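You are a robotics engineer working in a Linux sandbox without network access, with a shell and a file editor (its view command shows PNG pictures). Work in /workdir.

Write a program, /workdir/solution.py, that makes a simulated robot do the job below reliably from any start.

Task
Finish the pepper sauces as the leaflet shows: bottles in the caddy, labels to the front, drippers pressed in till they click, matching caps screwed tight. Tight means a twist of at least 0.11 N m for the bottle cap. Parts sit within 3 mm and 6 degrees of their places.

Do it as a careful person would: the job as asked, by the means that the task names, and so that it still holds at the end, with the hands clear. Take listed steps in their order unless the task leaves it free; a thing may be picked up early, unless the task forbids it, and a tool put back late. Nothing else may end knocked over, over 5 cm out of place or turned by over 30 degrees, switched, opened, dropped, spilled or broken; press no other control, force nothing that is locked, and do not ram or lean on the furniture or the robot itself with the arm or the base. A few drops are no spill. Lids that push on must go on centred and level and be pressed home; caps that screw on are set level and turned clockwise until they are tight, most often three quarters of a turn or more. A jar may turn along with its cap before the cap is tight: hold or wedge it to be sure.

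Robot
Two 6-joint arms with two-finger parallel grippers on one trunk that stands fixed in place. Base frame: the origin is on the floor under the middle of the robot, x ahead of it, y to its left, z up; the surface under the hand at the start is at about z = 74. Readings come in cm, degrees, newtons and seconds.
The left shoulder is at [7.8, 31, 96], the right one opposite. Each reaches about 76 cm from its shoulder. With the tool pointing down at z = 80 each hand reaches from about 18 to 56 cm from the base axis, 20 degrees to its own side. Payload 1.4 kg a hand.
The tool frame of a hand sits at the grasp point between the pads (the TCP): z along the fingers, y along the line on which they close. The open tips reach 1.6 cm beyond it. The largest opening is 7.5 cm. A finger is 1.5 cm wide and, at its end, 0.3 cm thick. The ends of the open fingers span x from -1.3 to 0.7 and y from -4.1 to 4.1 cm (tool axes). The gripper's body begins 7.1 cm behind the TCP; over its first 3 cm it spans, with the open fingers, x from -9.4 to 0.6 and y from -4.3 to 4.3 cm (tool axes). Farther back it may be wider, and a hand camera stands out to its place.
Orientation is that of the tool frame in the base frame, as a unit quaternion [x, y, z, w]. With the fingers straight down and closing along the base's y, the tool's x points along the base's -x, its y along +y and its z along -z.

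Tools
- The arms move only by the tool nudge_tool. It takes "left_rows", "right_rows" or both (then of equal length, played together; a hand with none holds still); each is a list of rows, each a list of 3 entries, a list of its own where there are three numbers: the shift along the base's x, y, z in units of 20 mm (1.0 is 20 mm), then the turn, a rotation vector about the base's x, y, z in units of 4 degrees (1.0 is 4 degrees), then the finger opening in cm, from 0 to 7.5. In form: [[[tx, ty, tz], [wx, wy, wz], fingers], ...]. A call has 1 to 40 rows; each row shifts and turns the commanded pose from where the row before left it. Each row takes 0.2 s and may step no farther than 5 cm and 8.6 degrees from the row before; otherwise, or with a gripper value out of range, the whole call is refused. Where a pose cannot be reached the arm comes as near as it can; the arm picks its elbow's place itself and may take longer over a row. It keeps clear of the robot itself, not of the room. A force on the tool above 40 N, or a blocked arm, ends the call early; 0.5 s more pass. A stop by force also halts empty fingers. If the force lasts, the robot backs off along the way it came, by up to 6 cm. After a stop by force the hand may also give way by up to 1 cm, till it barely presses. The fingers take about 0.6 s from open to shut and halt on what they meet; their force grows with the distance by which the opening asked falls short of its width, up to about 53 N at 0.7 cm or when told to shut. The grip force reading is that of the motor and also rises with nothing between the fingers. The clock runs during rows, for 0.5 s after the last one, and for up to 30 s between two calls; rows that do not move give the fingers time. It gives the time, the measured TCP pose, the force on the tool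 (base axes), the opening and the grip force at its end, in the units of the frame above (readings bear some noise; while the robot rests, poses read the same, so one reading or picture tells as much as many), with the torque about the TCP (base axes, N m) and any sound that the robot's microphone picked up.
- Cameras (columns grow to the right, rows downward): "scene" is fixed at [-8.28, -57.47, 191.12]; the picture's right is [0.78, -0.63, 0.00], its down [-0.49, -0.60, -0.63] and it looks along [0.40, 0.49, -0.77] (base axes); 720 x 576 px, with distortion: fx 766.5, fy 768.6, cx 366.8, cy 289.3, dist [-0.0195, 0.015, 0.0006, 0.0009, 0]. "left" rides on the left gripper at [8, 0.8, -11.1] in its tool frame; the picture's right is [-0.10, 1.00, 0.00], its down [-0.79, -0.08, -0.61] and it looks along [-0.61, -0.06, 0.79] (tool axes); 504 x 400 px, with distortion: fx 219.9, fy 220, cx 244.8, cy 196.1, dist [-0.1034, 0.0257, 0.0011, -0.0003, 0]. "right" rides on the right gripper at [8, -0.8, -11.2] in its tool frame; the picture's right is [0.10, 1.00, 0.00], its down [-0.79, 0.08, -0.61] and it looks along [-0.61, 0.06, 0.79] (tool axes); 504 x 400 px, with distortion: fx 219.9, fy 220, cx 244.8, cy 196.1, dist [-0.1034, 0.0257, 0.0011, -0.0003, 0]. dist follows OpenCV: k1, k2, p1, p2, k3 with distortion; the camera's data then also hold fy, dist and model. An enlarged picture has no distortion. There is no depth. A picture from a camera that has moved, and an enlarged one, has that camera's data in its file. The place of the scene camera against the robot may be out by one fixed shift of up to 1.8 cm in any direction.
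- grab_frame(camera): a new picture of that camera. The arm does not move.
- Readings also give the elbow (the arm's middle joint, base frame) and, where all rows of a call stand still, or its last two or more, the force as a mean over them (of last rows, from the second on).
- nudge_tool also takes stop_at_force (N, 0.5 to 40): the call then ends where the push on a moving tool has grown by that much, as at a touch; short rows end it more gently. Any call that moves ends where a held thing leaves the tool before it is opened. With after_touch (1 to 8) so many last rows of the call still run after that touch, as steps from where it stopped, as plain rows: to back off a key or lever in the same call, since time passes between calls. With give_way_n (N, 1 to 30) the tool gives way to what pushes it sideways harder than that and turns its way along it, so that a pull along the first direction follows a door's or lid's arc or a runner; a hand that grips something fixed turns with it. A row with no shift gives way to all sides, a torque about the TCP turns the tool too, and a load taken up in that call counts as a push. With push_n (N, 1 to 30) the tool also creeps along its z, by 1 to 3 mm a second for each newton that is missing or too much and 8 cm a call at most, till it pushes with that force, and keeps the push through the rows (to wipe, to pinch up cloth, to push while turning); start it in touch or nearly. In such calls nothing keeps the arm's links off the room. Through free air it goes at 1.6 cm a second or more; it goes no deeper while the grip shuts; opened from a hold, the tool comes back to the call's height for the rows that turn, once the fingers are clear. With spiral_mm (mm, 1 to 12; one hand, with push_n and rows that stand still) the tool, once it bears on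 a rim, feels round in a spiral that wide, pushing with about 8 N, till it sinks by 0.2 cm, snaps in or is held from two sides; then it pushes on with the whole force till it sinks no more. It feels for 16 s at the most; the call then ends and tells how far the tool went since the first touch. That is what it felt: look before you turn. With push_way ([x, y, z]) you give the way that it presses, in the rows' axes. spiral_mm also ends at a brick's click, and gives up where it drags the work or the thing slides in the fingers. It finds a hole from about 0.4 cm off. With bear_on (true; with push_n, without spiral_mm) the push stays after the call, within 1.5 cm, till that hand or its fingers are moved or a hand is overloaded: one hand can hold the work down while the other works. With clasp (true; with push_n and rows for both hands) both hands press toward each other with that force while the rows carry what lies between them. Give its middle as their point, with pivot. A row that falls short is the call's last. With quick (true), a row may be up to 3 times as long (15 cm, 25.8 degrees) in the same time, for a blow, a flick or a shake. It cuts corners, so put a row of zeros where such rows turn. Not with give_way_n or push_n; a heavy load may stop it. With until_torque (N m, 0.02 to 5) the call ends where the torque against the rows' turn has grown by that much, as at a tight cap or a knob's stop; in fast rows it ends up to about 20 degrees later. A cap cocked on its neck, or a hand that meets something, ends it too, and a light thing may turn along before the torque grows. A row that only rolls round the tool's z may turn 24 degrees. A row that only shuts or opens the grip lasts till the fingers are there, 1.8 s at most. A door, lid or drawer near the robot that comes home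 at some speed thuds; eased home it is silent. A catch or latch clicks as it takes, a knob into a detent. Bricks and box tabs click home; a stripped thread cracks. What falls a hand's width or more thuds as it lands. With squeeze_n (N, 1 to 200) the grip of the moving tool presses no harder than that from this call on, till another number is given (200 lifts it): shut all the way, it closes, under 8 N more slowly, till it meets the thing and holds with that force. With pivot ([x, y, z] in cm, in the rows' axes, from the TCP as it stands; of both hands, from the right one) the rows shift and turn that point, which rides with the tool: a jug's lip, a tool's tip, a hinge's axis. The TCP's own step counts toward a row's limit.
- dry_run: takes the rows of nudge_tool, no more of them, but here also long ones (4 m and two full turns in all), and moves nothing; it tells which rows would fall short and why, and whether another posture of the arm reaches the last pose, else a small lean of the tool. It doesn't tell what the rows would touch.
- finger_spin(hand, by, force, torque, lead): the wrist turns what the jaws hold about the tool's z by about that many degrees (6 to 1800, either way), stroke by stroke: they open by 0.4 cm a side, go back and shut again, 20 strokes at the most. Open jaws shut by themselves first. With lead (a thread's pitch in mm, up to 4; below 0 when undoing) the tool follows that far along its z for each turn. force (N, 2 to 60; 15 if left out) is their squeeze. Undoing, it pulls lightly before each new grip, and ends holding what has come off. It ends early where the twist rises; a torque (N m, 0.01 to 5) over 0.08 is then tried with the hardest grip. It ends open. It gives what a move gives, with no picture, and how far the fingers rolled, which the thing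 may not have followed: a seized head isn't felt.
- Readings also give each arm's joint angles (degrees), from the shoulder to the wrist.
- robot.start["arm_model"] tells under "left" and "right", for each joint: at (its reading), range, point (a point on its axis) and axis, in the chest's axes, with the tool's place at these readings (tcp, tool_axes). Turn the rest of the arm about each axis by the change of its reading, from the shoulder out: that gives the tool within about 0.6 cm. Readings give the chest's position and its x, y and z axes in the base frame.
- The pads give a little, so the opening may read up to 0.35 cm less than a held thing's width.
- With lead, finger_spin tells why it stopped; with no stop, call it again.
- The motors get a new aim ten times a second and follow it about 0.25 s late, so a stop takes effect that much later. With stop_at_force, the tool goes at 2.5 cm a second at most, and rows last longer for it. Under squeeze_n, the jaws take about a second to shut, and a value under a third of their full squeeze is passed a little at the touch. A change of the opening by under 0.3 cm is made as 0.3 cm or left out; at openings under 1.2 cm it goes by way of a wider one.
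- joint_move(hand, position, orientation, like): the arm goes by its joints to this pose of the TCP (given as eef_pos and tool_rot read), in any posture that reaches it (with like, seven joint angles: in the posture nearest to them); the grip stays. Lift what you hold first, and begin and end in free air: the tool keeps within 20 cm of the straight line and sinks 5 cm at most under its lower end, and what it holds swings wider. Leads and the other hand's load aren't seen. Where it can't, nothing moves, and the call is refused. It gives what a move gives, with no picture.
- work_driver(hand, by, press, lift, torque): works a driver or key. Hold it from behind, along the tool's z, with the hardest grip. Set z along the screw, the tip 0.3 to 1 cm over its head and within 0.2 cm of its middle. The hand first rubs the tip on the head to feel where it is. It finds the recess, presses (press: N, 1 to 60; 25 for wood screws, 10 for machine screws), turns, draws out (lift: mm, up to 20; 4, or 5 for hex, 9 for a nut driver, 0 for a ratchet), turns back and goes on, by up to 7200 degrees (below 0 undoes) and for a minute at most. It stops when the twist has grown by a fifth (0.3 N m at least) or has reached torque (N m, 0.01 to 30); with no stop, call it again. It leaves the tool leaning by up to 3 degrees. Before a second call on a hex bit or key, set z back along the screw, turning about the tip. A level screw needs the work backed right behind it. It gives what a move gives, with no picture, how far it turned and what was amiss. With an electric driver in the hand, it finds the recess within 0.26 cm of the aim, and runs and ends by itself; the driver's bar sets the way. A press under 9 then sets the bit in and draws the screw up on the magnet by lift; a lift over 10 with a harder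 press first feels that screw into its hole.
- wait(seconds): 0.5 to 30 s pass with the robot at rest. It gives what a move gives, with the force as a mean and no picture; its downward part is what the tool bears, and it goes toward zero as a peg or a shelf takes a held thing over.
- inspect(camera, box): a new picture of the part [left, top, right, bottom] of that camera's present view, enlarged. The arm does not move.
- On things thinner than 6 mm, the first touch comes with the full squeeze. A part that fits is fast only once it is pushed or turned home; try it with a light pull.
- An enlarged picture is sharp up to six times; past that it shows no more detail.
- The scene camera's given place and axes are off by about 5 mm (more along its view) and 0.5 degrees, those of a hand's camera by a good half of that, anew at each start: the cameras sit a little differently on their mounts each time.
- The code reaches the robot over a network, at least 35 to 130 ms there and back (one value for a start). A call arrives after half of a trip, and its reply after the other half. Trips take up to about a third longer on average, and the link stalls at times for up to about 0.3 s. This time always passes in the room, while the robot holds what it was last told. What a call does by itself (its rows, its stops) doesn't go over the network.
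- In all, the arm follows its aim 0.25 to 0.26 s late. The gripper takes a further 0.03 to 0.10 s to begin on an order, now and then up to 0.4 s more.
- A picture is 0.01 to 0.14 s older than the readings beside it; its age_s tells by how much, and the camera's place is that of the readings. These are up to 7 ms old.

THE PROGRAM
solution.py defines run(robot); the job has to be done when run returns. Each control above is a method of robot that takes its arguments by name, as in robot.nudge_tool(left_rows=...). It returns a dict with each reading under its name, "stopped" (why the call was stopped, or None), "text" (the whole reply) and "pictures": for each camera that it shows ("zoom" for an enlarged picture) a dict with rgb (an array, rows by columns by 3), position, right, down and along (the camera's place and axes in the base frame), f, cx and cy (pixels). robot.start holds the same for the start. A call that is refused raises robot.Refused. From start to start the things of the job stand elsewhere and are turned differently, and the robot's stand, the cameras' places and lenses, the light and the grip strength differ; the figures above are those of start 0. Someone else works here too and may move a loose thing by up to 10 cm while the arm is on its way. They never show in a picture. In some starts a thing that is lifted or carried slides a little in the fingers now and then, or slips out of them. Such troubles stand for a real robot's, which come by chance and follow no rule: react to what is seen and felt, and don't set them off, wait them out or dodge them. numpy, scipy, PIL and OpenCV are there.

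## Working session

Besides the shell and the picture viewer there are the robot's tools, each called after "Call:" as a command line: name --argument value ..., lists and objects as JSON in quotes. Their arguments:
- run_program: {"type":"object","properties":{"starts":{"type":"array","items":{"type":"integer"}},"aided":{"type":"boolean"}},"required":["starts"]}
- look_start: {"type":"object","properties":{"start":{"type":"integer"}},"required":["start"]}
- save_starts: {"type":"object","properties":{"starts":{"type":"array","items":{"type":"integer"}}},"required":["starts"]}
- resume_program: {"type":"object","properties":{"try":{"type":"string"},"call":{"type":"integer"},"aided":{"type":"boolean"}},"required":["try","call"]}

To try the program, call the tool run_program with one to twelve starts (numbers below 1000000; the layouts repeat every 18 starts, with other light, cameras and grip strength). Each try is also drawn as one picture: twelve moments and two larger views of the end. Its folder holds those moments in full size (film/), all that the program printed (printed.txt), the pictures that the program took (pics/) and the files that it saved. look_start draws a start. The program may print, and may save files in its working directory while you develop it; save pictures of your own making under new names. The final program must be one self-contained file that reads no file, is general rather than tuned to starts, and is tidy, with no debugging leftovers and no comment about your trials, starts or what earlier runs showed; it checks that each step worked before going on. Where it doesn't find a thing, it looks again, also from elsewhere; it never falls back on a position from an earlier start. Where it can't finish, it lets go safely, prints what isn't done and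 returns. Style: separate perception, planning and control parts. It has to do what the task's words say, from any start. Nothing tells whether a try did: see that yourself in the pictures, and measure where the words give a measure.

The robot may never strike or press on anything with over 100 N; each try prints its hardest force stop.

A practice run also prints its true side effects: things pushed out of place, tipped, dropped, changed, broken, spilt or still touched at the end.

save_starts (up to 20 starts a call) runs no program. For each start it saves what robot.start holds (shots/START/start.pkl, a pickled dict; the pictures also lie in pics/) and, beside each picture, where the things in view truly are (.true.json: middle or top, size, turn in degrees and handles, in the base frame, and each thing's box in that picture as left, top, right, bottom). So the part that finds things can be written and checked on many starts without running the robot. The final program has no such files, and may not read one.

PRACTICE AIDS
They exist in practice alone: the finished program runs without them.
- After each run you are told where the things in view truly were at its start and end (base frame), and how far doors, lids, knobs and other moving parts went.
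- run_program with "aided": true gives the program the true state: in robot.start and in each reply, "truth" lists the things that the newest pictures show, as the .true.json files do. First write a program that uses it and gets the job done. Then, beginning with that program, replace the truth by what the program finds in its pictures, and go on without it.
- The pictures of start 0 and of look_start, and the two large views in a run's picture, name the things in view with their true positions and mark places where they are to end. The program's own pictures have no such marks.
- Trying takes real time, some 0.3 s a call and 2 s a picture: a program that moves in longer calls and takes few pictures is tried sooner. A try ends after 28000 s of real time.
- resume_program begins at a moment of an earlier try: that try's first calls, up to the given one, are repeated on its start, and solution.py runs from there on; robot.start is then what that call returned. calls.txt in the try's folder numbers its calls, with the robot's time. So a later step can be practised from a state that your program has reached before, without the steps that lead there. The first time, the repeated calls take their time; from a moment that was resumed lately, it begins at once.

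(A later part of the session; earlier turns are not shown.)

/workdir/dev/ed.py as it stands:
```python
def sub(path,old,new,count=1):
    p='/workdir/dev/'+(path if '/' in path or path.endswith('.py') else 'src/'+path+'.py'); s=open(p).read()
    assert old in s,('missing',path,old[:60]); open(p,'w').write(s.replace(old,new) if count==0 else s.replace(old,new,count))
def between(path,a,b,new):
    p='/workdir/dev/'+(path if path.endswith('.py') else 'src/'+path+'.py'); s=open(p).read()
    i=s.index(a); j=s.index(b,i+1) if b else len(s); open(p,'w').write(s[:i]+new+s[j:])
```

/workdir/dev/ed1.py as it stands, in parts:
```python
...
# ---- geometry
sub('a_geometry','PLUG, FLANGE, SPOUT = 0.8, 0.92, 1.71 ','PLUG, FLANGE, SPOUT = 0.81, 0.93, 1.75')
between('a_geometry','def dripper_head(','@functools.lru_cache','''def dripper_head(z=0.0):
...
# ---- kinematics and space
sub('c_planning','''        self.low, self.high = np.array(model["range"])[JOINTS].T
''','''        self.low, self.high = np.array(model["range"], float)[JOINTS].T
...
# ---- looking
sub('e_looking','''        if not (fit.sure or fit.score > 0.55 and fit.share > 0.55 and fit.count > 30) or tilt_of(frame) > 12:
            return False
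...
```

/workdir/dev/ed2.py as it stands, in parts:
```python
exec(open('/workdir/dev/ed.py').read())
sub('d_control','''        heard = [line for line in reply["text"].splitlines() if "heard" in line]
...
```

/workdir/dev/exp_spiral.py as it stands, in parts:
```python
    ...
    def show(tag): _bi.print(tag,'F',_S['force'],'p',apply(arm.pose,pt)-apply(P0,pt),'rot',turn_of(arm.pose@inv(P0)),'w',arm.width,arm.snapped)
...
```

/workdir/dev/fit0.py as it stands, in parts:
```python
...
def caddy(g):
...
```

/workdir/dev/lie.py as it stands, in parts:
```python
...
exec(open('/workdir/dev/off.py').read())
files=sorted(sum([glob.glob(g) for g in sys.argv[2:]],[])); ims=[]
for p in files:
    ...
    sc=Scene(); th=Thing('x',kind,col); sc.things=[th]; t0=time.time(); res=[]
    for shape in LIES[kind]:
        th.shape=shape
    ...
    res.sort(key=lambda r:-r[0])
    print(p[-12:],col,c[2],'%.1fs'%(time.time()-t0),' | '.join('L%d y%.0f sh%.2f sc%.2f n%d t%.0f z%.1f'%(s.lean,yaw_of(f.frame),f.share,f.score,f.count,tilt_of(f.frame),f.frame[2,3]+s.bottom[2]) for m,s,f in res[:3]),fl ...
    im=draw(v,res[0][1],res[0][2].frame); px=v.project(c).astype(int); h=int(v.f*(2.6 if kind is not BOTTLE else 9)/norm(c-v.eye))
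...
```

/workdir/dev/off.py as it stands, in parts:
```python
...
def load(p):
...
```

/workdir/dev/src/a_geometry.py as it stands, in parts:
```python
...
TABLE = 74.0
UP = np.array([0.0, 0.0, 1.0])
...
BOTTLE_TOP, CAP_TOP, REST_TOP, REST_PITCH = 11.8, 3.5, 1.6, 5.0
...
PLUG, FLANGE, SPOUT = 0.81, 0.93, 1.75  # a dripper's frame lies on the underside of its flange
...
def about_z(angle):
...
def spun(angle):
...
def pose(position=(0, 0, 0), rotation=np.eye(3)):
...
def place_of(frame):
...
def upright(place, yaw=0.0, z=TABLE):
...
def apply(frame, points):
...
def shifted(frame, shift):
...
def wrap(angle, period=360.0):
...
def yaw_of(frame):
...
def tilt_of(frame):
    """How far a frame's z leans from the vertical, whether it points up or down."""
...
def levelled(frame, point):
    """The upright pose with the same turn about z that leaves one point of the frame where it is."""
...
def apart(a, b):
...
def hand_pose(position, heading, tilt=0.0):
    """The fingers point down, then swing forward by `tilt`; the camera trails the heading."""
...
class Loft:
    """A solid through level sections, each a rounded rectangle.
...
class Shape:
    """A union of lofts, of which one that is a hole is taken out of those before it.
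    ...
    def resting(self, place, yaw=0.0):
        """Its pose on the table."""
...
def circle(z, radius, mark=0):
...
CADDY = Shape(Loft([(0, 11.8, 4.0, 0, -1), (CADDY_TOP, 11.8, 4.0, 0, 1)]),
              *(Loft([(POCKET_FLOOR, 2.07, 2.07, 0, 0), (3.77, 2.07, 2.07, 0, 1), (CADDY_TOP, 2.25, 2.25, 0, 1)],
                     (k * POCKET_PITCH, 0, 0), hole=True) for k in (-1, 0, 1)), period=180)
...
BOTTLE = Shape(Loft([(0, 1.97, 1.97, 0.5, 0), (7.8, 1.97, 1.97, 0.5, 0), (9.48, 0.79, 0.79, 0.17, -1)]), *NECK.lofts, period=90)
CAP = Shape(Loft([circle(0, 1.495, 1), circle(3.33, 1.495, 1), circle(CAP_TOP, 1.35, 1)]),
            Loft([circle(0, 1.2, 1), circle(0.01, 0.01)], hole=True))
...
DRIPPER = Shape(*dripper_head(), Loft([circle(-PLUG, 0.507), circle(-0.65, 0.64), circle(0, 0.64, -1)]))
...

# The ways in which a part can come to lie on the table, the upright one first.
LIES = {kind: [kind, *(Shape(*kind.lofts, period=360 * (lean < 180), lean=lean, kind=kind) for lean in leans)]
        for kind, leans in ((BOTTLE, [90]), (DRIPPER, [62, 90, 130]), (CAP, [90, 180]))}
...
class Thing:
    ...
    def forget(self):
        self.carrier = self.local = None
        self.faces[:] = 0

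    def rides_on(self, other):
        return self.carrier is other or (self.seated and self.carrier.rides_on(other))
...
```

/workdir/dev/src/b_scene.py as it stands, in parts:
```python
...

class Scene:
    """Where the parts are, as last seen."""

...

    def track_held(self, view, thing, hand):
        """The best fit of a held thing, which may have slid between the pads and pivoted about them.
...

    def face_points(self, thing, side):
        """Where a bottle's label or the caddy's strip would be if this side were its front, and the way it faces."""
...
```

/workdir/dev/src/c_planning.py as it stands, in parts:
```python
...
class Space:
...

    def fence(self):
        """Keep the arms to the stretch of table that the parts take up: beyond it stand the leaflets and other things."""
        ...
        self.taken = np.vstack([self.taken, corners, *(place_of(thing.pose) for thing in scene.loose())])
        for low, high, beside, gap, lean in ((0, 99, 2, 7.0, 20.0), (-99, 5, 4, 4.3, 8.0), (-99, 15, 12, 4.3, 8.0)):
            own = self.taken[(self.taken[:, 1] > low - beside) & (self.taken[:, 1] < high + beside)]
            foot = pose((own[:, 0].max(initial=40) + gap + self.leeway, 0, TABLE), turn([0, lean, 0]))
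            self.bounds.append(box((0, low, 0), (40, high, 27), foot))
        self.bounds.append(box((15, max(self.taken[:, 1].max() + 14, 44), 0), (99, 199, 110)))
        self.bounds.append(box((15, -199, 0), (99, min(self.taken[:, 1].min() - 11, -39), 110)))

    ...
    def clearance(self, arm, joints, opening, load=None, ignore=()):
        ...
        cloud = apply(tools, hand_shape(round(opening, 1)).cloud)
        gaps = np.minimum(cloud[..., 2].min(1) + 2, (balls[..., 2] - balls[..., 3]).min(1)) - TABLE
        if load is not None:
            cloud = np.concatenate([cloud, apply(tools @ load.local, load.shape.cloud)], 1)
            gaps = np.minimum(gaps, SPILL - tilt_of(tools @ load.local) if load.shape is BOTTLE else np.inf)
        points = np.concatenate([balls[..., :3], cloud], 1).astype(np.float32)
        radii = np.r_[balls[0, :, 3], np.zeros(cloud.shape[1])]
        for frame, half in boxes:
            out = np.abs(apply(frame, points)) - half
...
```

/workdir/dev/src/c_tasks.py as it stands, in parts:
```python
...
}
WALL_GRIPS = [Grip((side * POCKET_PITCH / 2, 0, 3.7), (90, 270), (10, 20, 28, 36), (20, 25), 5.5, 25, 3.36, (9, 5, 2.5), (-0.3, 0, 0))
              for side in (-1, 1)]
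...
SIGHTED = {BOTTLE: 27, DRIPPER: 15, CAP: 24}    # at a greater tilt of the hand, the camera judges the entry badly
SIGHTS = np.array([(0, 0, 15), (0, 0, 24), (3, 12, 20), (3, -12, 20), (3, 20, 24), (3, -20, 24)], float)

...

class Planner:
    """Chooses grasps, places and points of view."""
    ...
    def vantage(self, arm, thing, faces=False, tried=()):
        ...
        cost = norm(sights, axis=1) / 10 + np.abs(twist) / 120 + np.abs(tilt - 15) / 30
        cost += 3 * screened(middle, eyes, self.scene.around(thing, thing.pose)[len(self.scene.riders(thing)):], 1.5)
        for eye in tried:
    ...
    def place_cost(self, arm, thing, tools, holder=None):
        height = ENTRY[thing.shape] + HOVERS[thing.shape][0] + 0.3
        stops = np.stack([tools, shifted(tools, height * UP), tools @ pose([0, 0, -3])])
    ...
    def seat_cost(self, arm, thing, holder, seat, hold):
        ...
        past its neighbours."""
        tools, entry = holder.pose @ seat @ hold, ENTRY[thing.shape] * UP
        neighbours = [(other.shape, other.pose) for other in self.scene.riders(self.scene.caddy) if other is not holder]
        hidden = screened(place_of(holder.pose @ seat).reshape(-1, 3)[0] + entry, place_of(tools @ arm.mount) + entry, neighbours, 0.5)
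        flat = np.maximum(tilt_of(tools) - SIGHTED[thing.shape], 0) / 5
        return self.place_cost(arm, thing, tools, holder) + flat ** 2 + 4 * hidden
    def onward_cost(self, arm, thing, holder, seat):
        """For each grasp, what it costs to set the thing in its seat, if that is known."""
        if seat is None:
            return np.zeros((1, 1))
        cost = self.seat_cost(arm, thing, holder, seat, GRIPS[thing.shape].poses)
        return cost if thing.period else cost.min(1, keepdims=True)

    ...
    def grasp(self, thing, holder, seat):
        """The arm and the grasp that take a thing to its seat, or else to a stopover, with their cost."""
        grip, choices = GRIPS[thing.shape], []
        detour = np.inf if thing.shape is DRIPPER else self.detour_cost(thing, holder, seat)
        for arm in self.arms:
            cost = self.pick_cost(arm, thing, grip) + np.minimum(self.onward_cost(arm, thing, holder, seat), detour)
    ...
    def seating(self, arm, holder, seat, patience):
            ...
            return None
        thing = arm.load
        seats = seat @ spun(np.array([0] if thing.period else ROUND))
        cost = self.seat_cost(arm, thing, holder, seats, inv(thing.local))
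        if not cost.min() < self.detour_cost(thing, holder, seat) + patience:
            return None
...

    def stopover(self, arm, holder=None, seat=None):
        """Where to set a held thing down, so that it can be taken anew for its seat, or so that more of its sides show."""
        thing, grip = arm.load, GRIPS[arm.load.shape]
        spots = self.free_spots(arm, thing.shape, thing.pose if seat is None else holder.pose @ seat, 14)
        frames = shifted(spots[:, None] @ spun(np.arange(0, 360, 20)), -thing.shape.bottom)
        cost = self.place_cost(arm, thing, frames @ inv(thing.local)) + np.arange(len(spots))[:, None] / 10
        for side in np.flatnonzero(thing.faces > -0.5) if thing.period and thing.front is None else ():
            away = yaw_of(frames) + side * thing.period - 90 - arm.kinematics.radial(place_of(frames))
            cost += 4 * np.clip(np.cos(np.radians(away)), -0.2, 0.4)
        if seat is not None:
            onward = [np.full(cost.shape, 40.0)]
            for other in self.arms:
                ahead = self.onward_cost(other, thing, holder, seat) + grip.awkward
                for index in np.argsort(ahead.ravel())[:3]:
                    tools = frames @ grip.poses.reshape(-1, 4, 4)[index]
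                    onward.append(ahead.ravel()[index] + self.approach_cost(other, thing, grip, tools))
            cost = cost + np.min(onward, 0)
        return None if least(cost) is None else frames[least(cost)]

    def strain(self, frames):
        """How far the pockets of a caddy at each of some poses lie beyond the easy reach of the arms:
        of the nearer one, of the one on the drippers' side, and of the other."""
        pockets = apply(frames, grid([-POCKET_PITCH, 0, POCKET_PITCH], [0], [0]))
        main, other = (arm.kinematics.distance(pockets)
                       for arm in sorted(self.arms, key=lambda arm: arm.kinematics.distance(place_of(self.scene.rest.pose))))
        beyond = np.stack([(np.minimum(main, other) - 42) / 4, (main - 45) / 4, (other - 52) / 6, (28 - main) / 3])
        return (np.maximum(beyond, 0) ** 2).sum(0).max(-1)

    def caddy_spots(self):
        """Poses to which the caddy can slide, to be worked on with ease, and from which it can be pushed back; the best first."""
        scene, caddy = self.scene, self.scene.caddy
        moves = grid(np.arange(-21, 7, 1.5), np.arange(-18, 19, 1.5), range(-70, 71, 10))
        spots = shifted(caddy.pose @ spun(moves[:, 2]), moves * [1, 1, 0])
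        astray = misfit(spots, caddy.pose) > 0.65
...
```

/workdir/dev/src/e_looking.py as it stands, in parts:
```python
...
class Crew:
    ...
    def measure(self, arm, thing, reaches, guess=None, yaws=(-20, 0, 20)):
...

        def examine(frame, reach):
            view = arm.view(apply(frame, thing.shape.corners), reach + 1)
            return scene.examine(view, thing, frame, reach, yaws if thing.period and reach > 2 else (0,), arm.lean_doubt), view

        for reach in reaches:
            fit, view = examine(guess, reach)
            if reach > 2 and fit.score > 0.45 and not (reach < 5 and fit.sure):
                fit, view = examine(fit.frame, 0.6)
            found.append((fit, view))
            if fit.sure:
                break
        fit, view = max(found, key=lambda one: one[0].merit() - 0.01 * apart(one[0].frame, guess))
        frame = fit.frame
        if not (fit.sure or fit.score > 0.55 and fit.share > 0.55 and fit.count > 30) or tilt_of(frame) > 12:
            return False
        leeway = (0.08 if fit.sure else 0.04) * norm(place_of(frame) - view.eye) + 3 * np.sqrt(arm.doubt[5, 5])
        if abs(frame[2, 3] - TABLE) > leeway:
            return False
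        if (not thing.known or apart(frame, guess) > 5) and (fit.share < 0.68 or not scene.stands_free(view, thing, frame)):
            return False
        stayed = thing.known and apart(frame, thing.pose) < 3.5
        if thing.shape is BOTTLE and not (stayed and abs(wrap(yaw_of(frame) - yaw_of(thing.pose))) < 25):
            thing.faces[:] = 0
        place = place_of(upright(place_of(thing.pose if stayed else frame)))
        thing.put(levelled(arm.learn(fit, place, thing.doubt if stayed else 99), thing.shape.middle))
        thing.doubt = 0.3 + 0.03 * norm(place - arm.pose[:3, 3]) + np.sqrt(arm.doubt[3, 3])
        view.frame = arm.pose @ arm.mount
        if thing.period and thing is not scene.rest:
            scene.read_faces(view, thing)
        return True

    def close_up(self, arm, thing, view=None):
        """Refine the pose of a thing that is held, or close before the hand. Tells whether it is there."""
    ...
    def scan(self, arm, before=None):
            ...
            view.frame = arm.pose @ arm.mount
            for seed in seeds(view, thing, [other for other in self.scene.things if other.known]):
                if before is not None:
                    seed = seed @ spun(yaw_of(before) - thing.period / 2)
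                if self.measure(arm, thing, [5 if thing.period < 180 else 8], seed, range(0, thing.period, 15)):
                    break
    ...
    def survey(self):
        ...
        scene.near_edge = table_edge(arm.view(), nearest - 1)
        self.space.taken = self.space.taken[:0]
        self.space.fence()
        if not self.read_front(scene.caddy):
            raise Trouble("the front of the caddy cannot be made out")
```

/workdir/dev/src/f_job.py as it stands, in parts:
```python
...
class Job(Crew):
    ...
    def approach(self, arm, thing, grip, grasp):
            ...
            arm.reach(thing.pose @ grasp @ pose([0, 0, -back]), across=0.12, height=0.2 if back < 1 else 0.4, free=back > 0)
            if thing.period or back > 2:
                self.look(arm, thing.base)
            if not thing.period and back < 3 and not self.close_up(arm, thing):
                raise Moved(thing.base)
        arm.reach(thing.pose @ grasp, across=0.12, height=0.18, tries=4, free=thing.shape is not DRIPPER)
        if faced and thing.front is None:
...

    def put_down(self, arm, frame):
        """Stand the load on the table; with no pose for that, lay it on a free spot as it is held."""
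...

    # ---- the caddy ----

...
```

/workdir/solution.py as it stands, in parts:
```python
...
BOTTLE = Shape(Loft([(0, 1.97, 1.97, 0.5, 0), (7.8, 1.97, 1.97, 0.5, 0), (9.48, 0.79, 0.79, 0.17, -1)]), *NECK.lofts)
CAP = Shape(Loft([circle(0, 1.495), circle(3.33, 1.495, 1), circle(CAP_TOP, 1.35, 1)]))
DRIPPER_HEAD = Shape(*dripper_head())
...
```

```bash
cd /workdir/dev; cat > /tmp/e.py <<'EOF'
exec(open('/workdir/dev/ed.py').read())
sub('a_geometry','CAP = Shape(Loft([circle(0, 1.495, 1),','CAP = Shape(Loft([circle(0, 1.495),')
sub('a_geometry','''
# The ways in which a part can come''','''TRUNK = Shape(Loft([(z, 4.0, 47.0, 0, 0) for z in (TABLE, TABLE + 12)], (11, 0, 0)))

# The ways in which a part can come''')
sub('a_geometry','''        self.carrier = self.local = None
        self.faces[:] = 0
''','''        self.carrier = self.local = None
        self.shape, self.astray = self.shape.kind, self.shape.kind in LIES
        self.faces[:] = 0
''')
# perception
sub('b_scene','''class Scene:''','''def hollow_score(view, shape, frame):
    """How well the end of a cap that faces the camera agrees with its pose: the open end is dark within its rim."""
    own = frame @ shape.tipping
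    eye, circle_points = apply(inv(own), view.eye), about_z(np.arange(0, 360, 15))[..., 0]
    is_open, end = eye[2] < CAP.middle[2], (eye[2] > CAP.middle[2]) * CAP_TOP * UP
    if shape.kind is not CAP or abs(eye[2] - end[2]) < 0.15 * norm(eye):
        return 0.0
    rim, inside = (np.median(view.lookup(view.tint[..., 2], apply(own, end + radius * circle_points))[0]) for radius in (1.33, 0.8))
    return np.clip(rim - inside - 0.1, -0.15, 0.15) * (1 if is_open else -1)


class Scene:''')
sub('b_scene','''    def track_held(''','''    def identify(self, view, thing, guess, radius, lean):
        """The best fit of a thing that may lie any way up. The thing takes on that lie."""
        pixel, found = view.project(apply(guess, thing.shape.middle)), []
        for shape in LIES[thing.shape.kind]:
            thing.shape, place = shape, view.on_level(pixel, TABLE + (shape.middle - shape.bottom)[2])
            fits = [self.examine(view, thing, shape.resting(place), radius, range(0, shape.period or 1, 15), lean)]
            if shape.period == 360:
                fits.append(self.examine(view, thing, fits[0].frame @ spun(180), 3, (0,), lean))
            found += [(fit.merit() + hollow_score(view, shape, fit.frame), shape, fit) for fit in fits]
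        _, thing.shape, fit = max(found, key=lambda one: one[0])
        return fit

    def track_held(''')
between('e_looking','        def examine(frame, reach):','    def close_up(','''        def examine(frame, reach):
            view = arm.view(apply(frame, thing.shape.corners), reach + 1)
            if thing.astray and reach > 2:
                return scene.identify(view, thing, frame, reach, arm.lean_doubt), view
            return scene.examine(view, thing, frame, reach, yaws if thing.shape.period and reach > 2 else (0,), arm.lean_doubt), view

        expected = thing.shape
        for reach in reaches:
            thing.shape = expected
            fit, view = examine(guess, reach)
            if reach > 2 and fit.score > 0.45 and not (reach < 5 and fit.sure):
                fit, view = examine(fit.frame, 0.6)
            found.append((fit, view, thing.shape))
            if fit.sure:
                break
        fit, view, thing.shape = max(found, key=lambda one: one[0].merit() - 0.01 * apart(one[0].frame, guess))
        if not scene.bears_out(view, thing, fit, not thing.known or apart(fit.frame, guess) > 5, np.sqrt(arm.doubt[5, 5])):
            thing.shape = expected
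            return False
        stayed = thing.known and not thing.astray and apart(fit.frame, thing.pose) < 3.5
        if thing.shape.kind is BOTTLE and not (stayed and abs(wrap(yaw_of(fit.frame) - yaw_of(thing.pose))) < 25):
            thing.faces[:] = 0
        place = place_of(thing.shape.resting(place_of(thing.pose if stayed else fit.frame)))
        thing.put(levelled(arm.learn(fit, place, thing.doubt if stayed else 99), thing.shape.middle))
        thing.doubt, thing.sought = 0.3 + 0.03 * norm(place - arm.pose[:3, 3]) + np.sqrt(arm.doubt[3, 3]), 0
        view.frame = arm.pose @ arm.mount
        if thing.shape in (BOTTLE, CADDY):
            scene.read_faces(view, thing)
        return True

''')
sub('b_scene','''    def face_points(''','''    def bears_out(self, view, thing, fit, anew, doubt):
        """Whether a fit is that of a thing on the table, for a camera whose height is in doubt by so much.
        More is asked of a thing that is found anew."""
        leeway = (0.08 if fit.sure else 0.04) * norm(place_of(fit.frame) - view.eye) + 3 * doubt
        if tilt_of(fit.frame) > 12 or abs(apply(fit.frame, thing.shape.bottom)[2] - TABLE) > leeway:
            return False
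        if anew and (fit.share < (0.78 if thing.astray and not thing.sought else 0.68) or not self.stands_free(view, thing, fit.frame)):
            return False
        return fit.sure or (fit.score > 0.55 and fit.share > 0.55 and fit.count > 30)

    def face_points(''')
sub('e_looking','''            for seed in seeds(view, thing, [other for other in self.scene.things if other.known]):
                if before is not None:
                    seed = seed @ spun(yaw_of(before) - thing.period / 2)
                if self.measure(arm, thing, [5 if thing.period < 180 else 8], seed, range(0, thing.period, 15)):''',
'''            period = thing.shape.period
            for seed in seeds(view, thing, [other for other in self.scene.things if other.known]):
                if before is not None:
                    seed = seed @ spun(yaw_of(before) - period / 2)
                if self.measure(arm, thing, [5 if period < 180 else 8], seed, range(0, period, 15)):''')
sub('e_looking','''        self.space.taken = self.space.taken[:0]
        self.space.fence()
''','''        self.space.taken = self.space.occupied()
        self.space.fence()
''')
between('c_planning','    def fence(self):','        for low, high, beside','''    def occupied(self):
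        corners = apply(self.scene.caddy.pose, CADDY.foot) - [1.5, 0, 0]
        return np.vstack([corners, *(place_of(thing.pose) for thing in self.scene.loose())])

    def fence(self):
        """Keep the arms to the stretch of table that the parts take up, or did at first: beyond it stand the leaflets and other things."""
        taken, self.bounds = np.vstack([self.taken, self.occupied()]), []
''')
sub('c_planning','own = self.taken[(self.taken[:, 1] > low - beside) & (self.taken[:, 1] < high + beside)]','own = taken[(taken[:, 1] > low - beside) & (taken[:, 1] < high + beside)]')
sub('c_planning','max(self.taken[:, 1].max()','max(taken[:, 1].max()')
sub('c_planning','min(self.taken[:, 1].min()','min(taken[:, 1].min()')
sub('c_planning','''        gaps = np.minimum(cloud[..., 2].min(1) + 2, (balls[..., 2] - balls[..., 3]).min(1)) - TABLE
        if load is not None:
            cloud = np.concatenate([cloud, apply(tools @ load.local, load.shape.cloud)], 1)
            gaps = np.minimum(gaps, SPILL - tilt_of(tools @ load.local) if load.shape is BOTTLE else np.inf)
''','''        if load is not None:
            cloud = np.concatenate([cloud, apply(tools @ load.local, load.shape.cloud)], 1)
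        gaps = np.minimum(cloud[..., 2].min(1) + 2, (balls[..., 2] - balls[..., 3]).min(1)) - TABLE
        if load is not None and load.shape is BOTTLE:
            gaps = np.minimum(gaps, SPILL - tilt_of(tools @ load.local))
''')
# planner
sub('c_tasks','''WALL_GRIPS =''','''

def righting_grip(lie):
    """The ways to take a fallen part. The best lean the hand far over, so that it can swing the part up."""
    usual, headings, tilts = GRIPS[lie.kind], (0, 180) if lie.period else ROUND[::2], np.arange(-40, 46, 5)
    point, pad, wanted, ease = {BOTTLE: (usual.point, 0.5, 25, 10), CAP: (CAP.middle, 0.6, 40, 9),
                                DRIPPER: (FLANGE / 2 * UP, 1.2, min(lie.lean, 90) - 50, 5)}[lie.kind]
    grip = Grip(apply(lie.tipping, point), headings, tilts, (0, 45), usual.opening, usual.squeeze, usual.width, usual.stops, (0.05, 0, pad))
    ready = np.outer(tilts, [-1, 1]) if lie.period else np.abs(tilts)[:, None]
    grip.awkward = grip.awkward + np.minimum(np.maximum(wanted - ready, 0) / ease, 3.5) ** 2
    return grip


GRIPS.update({lie: righting_grip(lie) for lies in LIES.values() for lie in lies[1:]})
WALL_GRIPS =''')
sub('c_tasks','''SIGHTS = np''','''RIGHTING = {BOTTLE: 12, DRIPPER: 12, CAP: 24}   # a part that is set down leaning by up to this much settles by itself
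SIGHTS = np''')
sub('c_tasks','''class Planner:''','''def landing(thing, lie, short):
    """The hand's pose in the frame of a lie into which it sets its load down, with its tilt `short` of what that takes."""
    own = thing.local @ thing.shape.tipping
    lean = np.degrees(np.arctan2(-own[0, 2], -own[2, 2]))
    side = min((1, -1), key=lambda side: abs(wrap(lean - side * lie.lean)))
    tilt = wrap(lean - side * lie.lean)
    hand = hand_pose(np.zeros(3), 0, tilt - np.clip(tilt, -short, short))
    level = apply(hand @ thing.local, thing.shape.corners)[:, 2].min() - lie.bottom[2]
    yaw = 90 - 90 * side if lie.lean else yaw_of(hand @ own)
    return inv(upright(apply(hand @ thing.local, thing.shape.middle), yaw, level)) @ hand


class Planner:''')
sub('c_tasks','''screened(middle, eyes, self.scene.around(thing, thing.pose)[len(self.scene.riders(thing)):], 1.5)''',
'''screened(middle, eyes, [(TRUNK, pose()), *self.scene.around(thing, thing.pose)[len(self.scene.riders(thing)):]], 1.5)''')
sub('c_tasks','''height = ENTRY[thing.shape] + HOVERS[thing.shape][0] + 0.3''','''height = ENTRY[thing.shape.kind] + HOVERS[thing.shape.kind][0] + 0.3''')
sub('c_tasks','''holder.pose @ seat @ hold, ENTRY[thing.shape] * UP''','''holder.pose @ seat @ hold, ENTRY[thing.shape.kind] * UP''')
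sub('c_tasks','''SIGHTED[thing.shape]''','''SIGHTED[thing.shape.kind]''')
sub('c_tasks','''        """For each grasp, what it costs to set the thing in its seat, if that is known."""''','''        """For each grasp of the upright thing, what it costs to set it in its seat, if that is known."""''')
sub('c_tasks','''GRIPS[thing.shape].poses)
        return cost if thing.period else''','''GRIPS[thing.shape.kind].poses)
        return cost if thing.shape.kind.period else''')
sub('c_tasks','''        grip, choices = GRIPS[thing.shape], []
        detour = np.inf if thing.shape is DRIPPER else self.detour_cost(thing, holder, seat)
''','''        grip, choices, seat = GRIPS[thing.shape], [], None if thing.shape.lean else seat
        detour = self.detour_cost(thing, holder, seat)
''')
sub('c_tasks','''        if seat is None:
            return None
        thing = arm.load
        seats = seat @ spun(np.array([0] if thing.period else ROUND))''','''        thing = arm.load
        if seat is None or thing.shape.lean:
            return None
        seats = seat @ spun(np.array([0] if thing.shape.period else ROUND))''')
between('c_tasks','    def stopover(','    def strain(','''    def stopover(self, arm, holder=None, seat=None):
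        """How to set a held thing down, as nearly upright as the hand can turn it: so that it can be taken anew, or so that more
        of its sides show. Gives its lie, its pose, and how far the hand's tilt falls short."""
        thing, kind = arm.load, arm.load.shape.kind
        spots = self.free_spots(arm, thing.shape, thing.pose if seat is None else holder.pose @ seat, 14)
        for lie in LIES[kind]:
            frames = lie.resting(place_of(spots)[:, None], np.arange(0, 360, 20))
            shorts, costs = np.linspace(0, RIGHTING[kind], 5), []
            for share, short in enumerate(shorts):
                costs.append(self.place_cost(arm, thing, frames @ landing(thing, lie, short)) + share ** 2 / 2)
                if np.min(costs) < share + 1 and not thing.shape.lean:
                    break
            cost = np.min(costs, 0) + np.arange(len(spots))[:, None] / 10
            if least(cost) is not None:
                cost += self.sequel_cost(arm, thing, lie, frames, holder, seat)
                return lie, frames[least(cost)], shorts[np.argmin(costs, 0)[least(cost)]]
        self.space.widen()
        raise Trouble(f"there is no place to set the {thing.name} down")

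    def sequel_cost(self, arm, thing, lie, frames, holder, seat):
        """For each of some poses in which a thing may be set down, what it costs to go on from there."""
        grip, costs = GRIPS[lie], [np.full(frames.shape[:-2], 40.0)]
        if lie is BOTTLE and thing.front is None:
            away = [yaw_of(frames) + side * lie.period - 90 - arm.kinematics.radial(place_of(frames))
                    for side in np.flatnonzero(thing.faces > -0.5)]
            return 4 * np.clip(np.cos(np.radians(away)), -0.2, 0.4).sum(0)
        for other in self.arms:
            ahead = grip.awkward + self.onward_cost(other, thing, holder, None if lie.lean else seat)
            for index in np.argsort(ahead.ravel())[:3]:
                costs.append(ahead.ravel()[index] + self.approach_cost(other, thing, grip, frames @ grip.poses.reshape(-1, 4, 4)[index]))
        return np.min(costs, 0)

''')
# job
sub('f_job','''            if thing.period or back > 2:
                self.look(arm, thing.base)
            if not thing.period and back < 3 and not''','''            if thing.shape.radius > 4 or back > 2:
                self.look(arm, thing.base)
            if thing.shape.radius < 4 and back < 3 and not''')
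sub('f_job','free=thing.shape is not DRIPPER)','free=thing.shape.kind is not DRIPPER)')
between('f_job','    def put_down(','    # ---- the caddy','''    def put_down(self, arm, holder=None, seat=None):
        """Set the load down on the table, with a view to its seat if that is given."""
        thing, grip = arm.load, GRIPS[arm.load.shape]
        lie, frame, short = self.planner.stopover(arm, holder, seat)
        self.move(arm, shifted(frame, 2.5 * UP) @ landing(thing, lie, short))
        self.feel_load(arm)
        tool = frame @ landing(thing, lie, short)
        arm.reach(shifted(tool, UP), across=0.3)
        arm.line(shifted(tool, -0.8 * UP), 0.3, free=False, stop_at_force=10)
        arm.relax()
        thing.put(levelled(arm.pose @ inv(tool) @ frame, lie.middle))
        thing.shape, thing.astray = lie, bool(thing.shape.lean or lie.lean or short)
        self.let_go(arm, grip.opening, grip.stops[0])

    def empty_hands(self, keep=None):
        for arm in self.arms:
            if arm.load not in (None, keep):
                self.put_down(arm)

    def fetch(self, thing, holder, seat):
        """Get a thing into a hand that can set it in its seat, which is a function of the labels read.
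        Gives the arm and the seat, turned to suit it."""
        self.empty_hands(keep=thing)
        self.bring_caddy_near()
        for stopovers in range(6):
            if thing.carrier not in self.arms:
                if thing.astray:
                    self.visit(thing)
                    thing.astray = False
                if thing.shape is BOTTLE:
                    self.read_front(thing)
                choice = self.planner.grasp(thing, holder, seat())
                if choice is None:
                    self.space.widen()
                    raise Trouble(f"the {thing.name} cannot be grasped")
                self.pick(choice[1], thing, choice[2])
            arm = thing.carrier
            chosen = self.planner.seating(arm, holder, seat(), 2 + 3 * stopovers)
            if chosen is not None:
                return arm, chosen
            self.put_down(arm, holder, seat())
        raise Trouble(f"the {thing.name} cannot be brought to its place")

''')
EOF
python3 /tmp/e.py; grep -n "\.period" src/*.py | grep -v "shape.period\|lie.period\|kind.period\|self.period"
python3 - <<'EOF'
s=open('/workdir/dev/lie.py').read()
i=s.index('    for shape in LIES'); j=s.index('    print(p[-12:]')
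s=s[:i]+'''    _h=hollow_score
    def hs(v,s,f,_h=_h0): r=_h(v,s,f); res.append((r,s,f)); return r
    hollow_score=hs; f=sc.identify(v,th,kind.resting(c),3,k['lean'])
    print(p[-12:],col,c[2],'%.1fs'%(time.time()-t0),'L%d y%.0f sh%.2f'%(th.shape.lean,yaw_of(f.frame),f.share),' '.join('L%d:%.2f'%(s.lean,r) for r,s,_ in res if kind is CAP),flush=True)
'''
s=s.replace('files=sorted','_h0=hollow_score; files=sorted')
open('/workdir/dev/lie2.py','w').write(s)
EOF
cd ../runs; export OMP_NUM_THREADS=1; (python3 ../dev/lie2.py a '036_start4/c*.pkl' '036_start13/c*.pkl' '036_start27/c*.pkl' > /tmp/a.txt 2>&1 & python3 ../dev/lie2.py a '036_start15/c*.pkl' '036_start24/c*.pkl' > /tmp/b.txt 2>&1; wait); cat /tmp/a.txt /tmp/b.txt | cut -c3-110
```

```text
13/c07.pkl white 75.0 1.3s L90 y-128 sh0.56 
13/c08.pkl white 75.0 1.2s L90 y-128 sh0.97 
13/c09.pkl green 75.7 0.8s L180 y-0 sh0.80 L0:-0.15 L90:0.06 L90:-0.02 L180:0.15
13/c10.pkl green 75.7 0.8s L180 y0 sh0.76 L0:-0.15 L90:-0.00 L90:-0.05 L180:0.15
13/c11.pkl white 75.0 1.6s L90 y63 sh0.92 
13/c12.pkl white 75.0 1.6s L90 y63 sh0.89 
13/c13.pkl white 75.0 1.1s L90 y-177 sh0.95 
13/c14.pkl white 75.0 1.4s L90 y-177 sh0.97 
13/c15.pkl red 75.7 0.9s L180 y-0 sh0.85 L0:-0.15 L90:-0.03 L90:-0.06 L180:0.15
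13/c16.pkl red 75.7 0.8s L180 y-0 sh0.84 L0:-0.15 L90:-0.02 L90:-0.12 L180:0.15
27/c07.pkl red 76.0 1.7s L90 y-165 sh0.90 
27/c08.pkl red 76.0 1.8s L90 y-166 sh0.95 
27/c09.pkl white 75.0 1.3s L90 y-12 sh0.94 
27/c10.pkl white 75.0 1.4s L90 y-13 sh0.94 
27/c11.pkl yellow 75.5 0.9s L90 y-139 sh0.99 L0:0.14 L90:0.04 L90:-0.02 L180:-0.15
27/c12.pkl yellow 75.5 0.8s L90 y-139 sh0.94 L0:0.12 L90:0.06 L90:0.03 L180:-0.14
27/c13.pkl white 75.0 1.2s L90 y39 sh0.93 
27/c14.pkl white 75.0 1.2s L90 y40 sh0.98 
27/c15.pkl red 75.9 0.8s L180 y0 sh0.87 L0:-0.15 L90:-0.01 L90:-0.04 L180:0.15
27/c16.pkl red 75.9 1.0s L180 y0 sh0.81 L0:-0.15 L90:-0.08 L90:0.07 L180:0.15
t4/c07.pkl yellow 76.0 1.7s L90 y-92 sh0.87 
t4/c08.pkl yellow 76.0 0.6s L90 y-102 sh0.56 
t4/c09.pkl white 75.0 1.2s L90 y-177 sh0.96 
t4/c10.pkl white 75.0 1.2s L90 y-177 sh0.95 
t4/c11.pkl green 75.6 0.8s L90 y3 sh0.71 L0:0.00 L90:-0.13 L90:0.15 L180:-0.10
t4/c12.pkl green 75.6 0.9s L90 y-176 sh0.80 L0:0.04 L90:0.05 L90:-0.04 L180:0.02
t4/c13.pkl white 75.0 1.3s L90 y11 sh0.93 
t4/c14.pkl white 75.0 1.4s L90 y10 sh0.94 
t4/c15.pkl yellow 75.7 0.9s L0 y0 sh0.89 L0:0.03 L90:0.15 L90:-0.05 L180:-0.11
t4/c16.pkl yellow 75.7 0.9s L0 y0 sh0.88 L0:0.03 L90:0.15 L90:0.00 L180:-0.11
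t4/c17.pkl red 75.7 0.8s L0 y-0 sh0.95 L0:0.01 L90:-0.06 L90:-0.06 L180:-0.09
t4/c18.pkl red 75.7 0.8s L0 y-0 sh0.94 L0:0.03 L90:0.01 L90:-0.03 L180:-0.10
15/c07.pkl green 76.0 1.7s L90 y162 sh0.87 
15/c08.pkl green 76.0 1.6s L90 y163 sh0.79 
15/c09.pkl white 75.0 1.3s L130 y153 sh0.91 
15/c10.pkl white 75.0 1.2s L130 y141 sh0.23 
15/c11.pkl green 75.5 0.8s L90 y12 sh0.76 L0:0.07 L90:0.15 L90:-0.15 L180:-0.02
15/c12.pkl green 75.5 0.8s L90 y12 sh0.80 L0:0.13 L90:0.15 L90:-0.15 L180:-0.04
15/c13.pkl white 75.1 1.1s L62 y37 sh0.88 
15/c14.pkl white 75.1 1.2s L62 y36 sh0.91 
15/c15.pkl yellow 75.5 0.8s L90 y28 sh0.80 L0:0.10 L90:0.15 L90:-0.15 L180:-0.07
15/c16.pkl yellow 75.5 0.8s L90 y29 sh0.85 L0:0.13 L90:0.15 L90:0.00 L180:-0.15
15/c17.pkl white 75.3 0.4s L130 y-45 sh0.15 
15/c18.pkl white 75.3 1.1s L0 y-0 sh0.91 
15/c19.pkl red 75.7 0.8s L180 y0 sh0.86 L0:-0.15 L90:-0.03 L90:-0.04 L180:0.15
15/c20.pkl red 75.7 0.8s L180 y0 sh0.87 L0:-0.15 L90:0.08 L90:-0.15 L180:0.15
24/c07.pkl white 76.0 1.2s L130 y-96 sh0.12 
24/c08.pkl white 76.0 1.2s L0 y0 sh0.95 
24/c09.pkl green 75.5 0.8s L90 y-1 sh0.75 L0:0.08 L90:-0.08 L90:0.15 L180:-0.10
24/c10.pkl green 75.5 0.9s L90 y179 sh0.99 L0:0.11 L90:-0.03 L90:0.15 L180:-0.12
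24/c11.pkl white 75.0 1.3s L90 y-9 sh0.98 
24/c12.pkl white 75.0 1.4s L90 y-9 sh0.97 
24/c13.pkl red 75.7 0.5s L90 y163 sh0.60 L0:-0.01 L90:0.15 L90:-0.15 L180:0.09
24/c14.pkl yellow 75.7 0.9s L180 y-0 sh0.81 L0:-0.15 L90:-0.02 L90:-0.01 L180:0.15
24/c15.pkl white 75.0 1.2s L90 y52 sh0.93 
24/c16.pkl white 75.0 1.2s L90 y52 sh0.92 
24/c17.pkl red 75.7 0.8s L180 y-0 sh0.87 L0:-0.15 L90:0.02 L90:-0.01 L180:0.15
24/c18.pkl red 75.7 0.8s L180 y-0 sh0.78 L0:-0.15 L90:0.11 L90:-0.09 L180:0.15
```

```bash
cd /workdir/dev; ls; wc -l src/*.py; cat build.sh
```

```text
al.py
all.py
an10.py
an11.py
an12.py
an13.py
an14.py
an2.py
an3.py
an4.py
an5.py
an6.py
an7.py
an8.py
an9.py
build.sh
cad.pkl
cadt.py
cal.py
capon.py
col.py
d11.py
d114.py
dbg.py
dfit.py
dfit2.py
dr.py
dsel.pkl
dz.py
e1.py
e10.py
e11.py
e12.py
e13.py
e14.py
e15.py
e16.py
e17.py
e2.py
e3.py
e4.py
e5.py
e6.py
e7.py
e8.py
e9.py
ed.py
ed1.py
ed2.py
edge.pkl
ent.py
exp_drop.py
exp_mount.py
exp_press.py
exp_push.py
exp_spiral.py
fing.py
fit0.py
g1.py
g2.py
geo.py
kin.py
lay.pkl
lay.py
lg.sh
lie.py
lie2.py
mini.py
mos.py
nfit.py
nsel.pkl
off.py
pl.sh
plan.py
plat.py
reach.py
rel.py
res.py
src
src_old1
src_old2
src_old3
src_old4
src_old5
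src_old6
src_old7
src_old8
src_old9
stats.py
t1.py
t_me.py
trace.py
wide.py
xlib.py
   320 src/a_geometry.py
   309 src/b_perception.py
   223 src/b_scene.py
   186 src/c_planning.py
   282 src/c_tasks.py
   302 src/d_control.py
   172 src/e_looking.py
   401 src/f_job.py
  2195 total
#!/bin/bash
cd /workdir/dev
if [ "$1" = final ]; then cat src/*.py > ../solution.py; else cat src/*.py trace.py "$@" > ../solution.py; fi
python3 -m py_compile ../solution.py && wc -l ../solution.py
```

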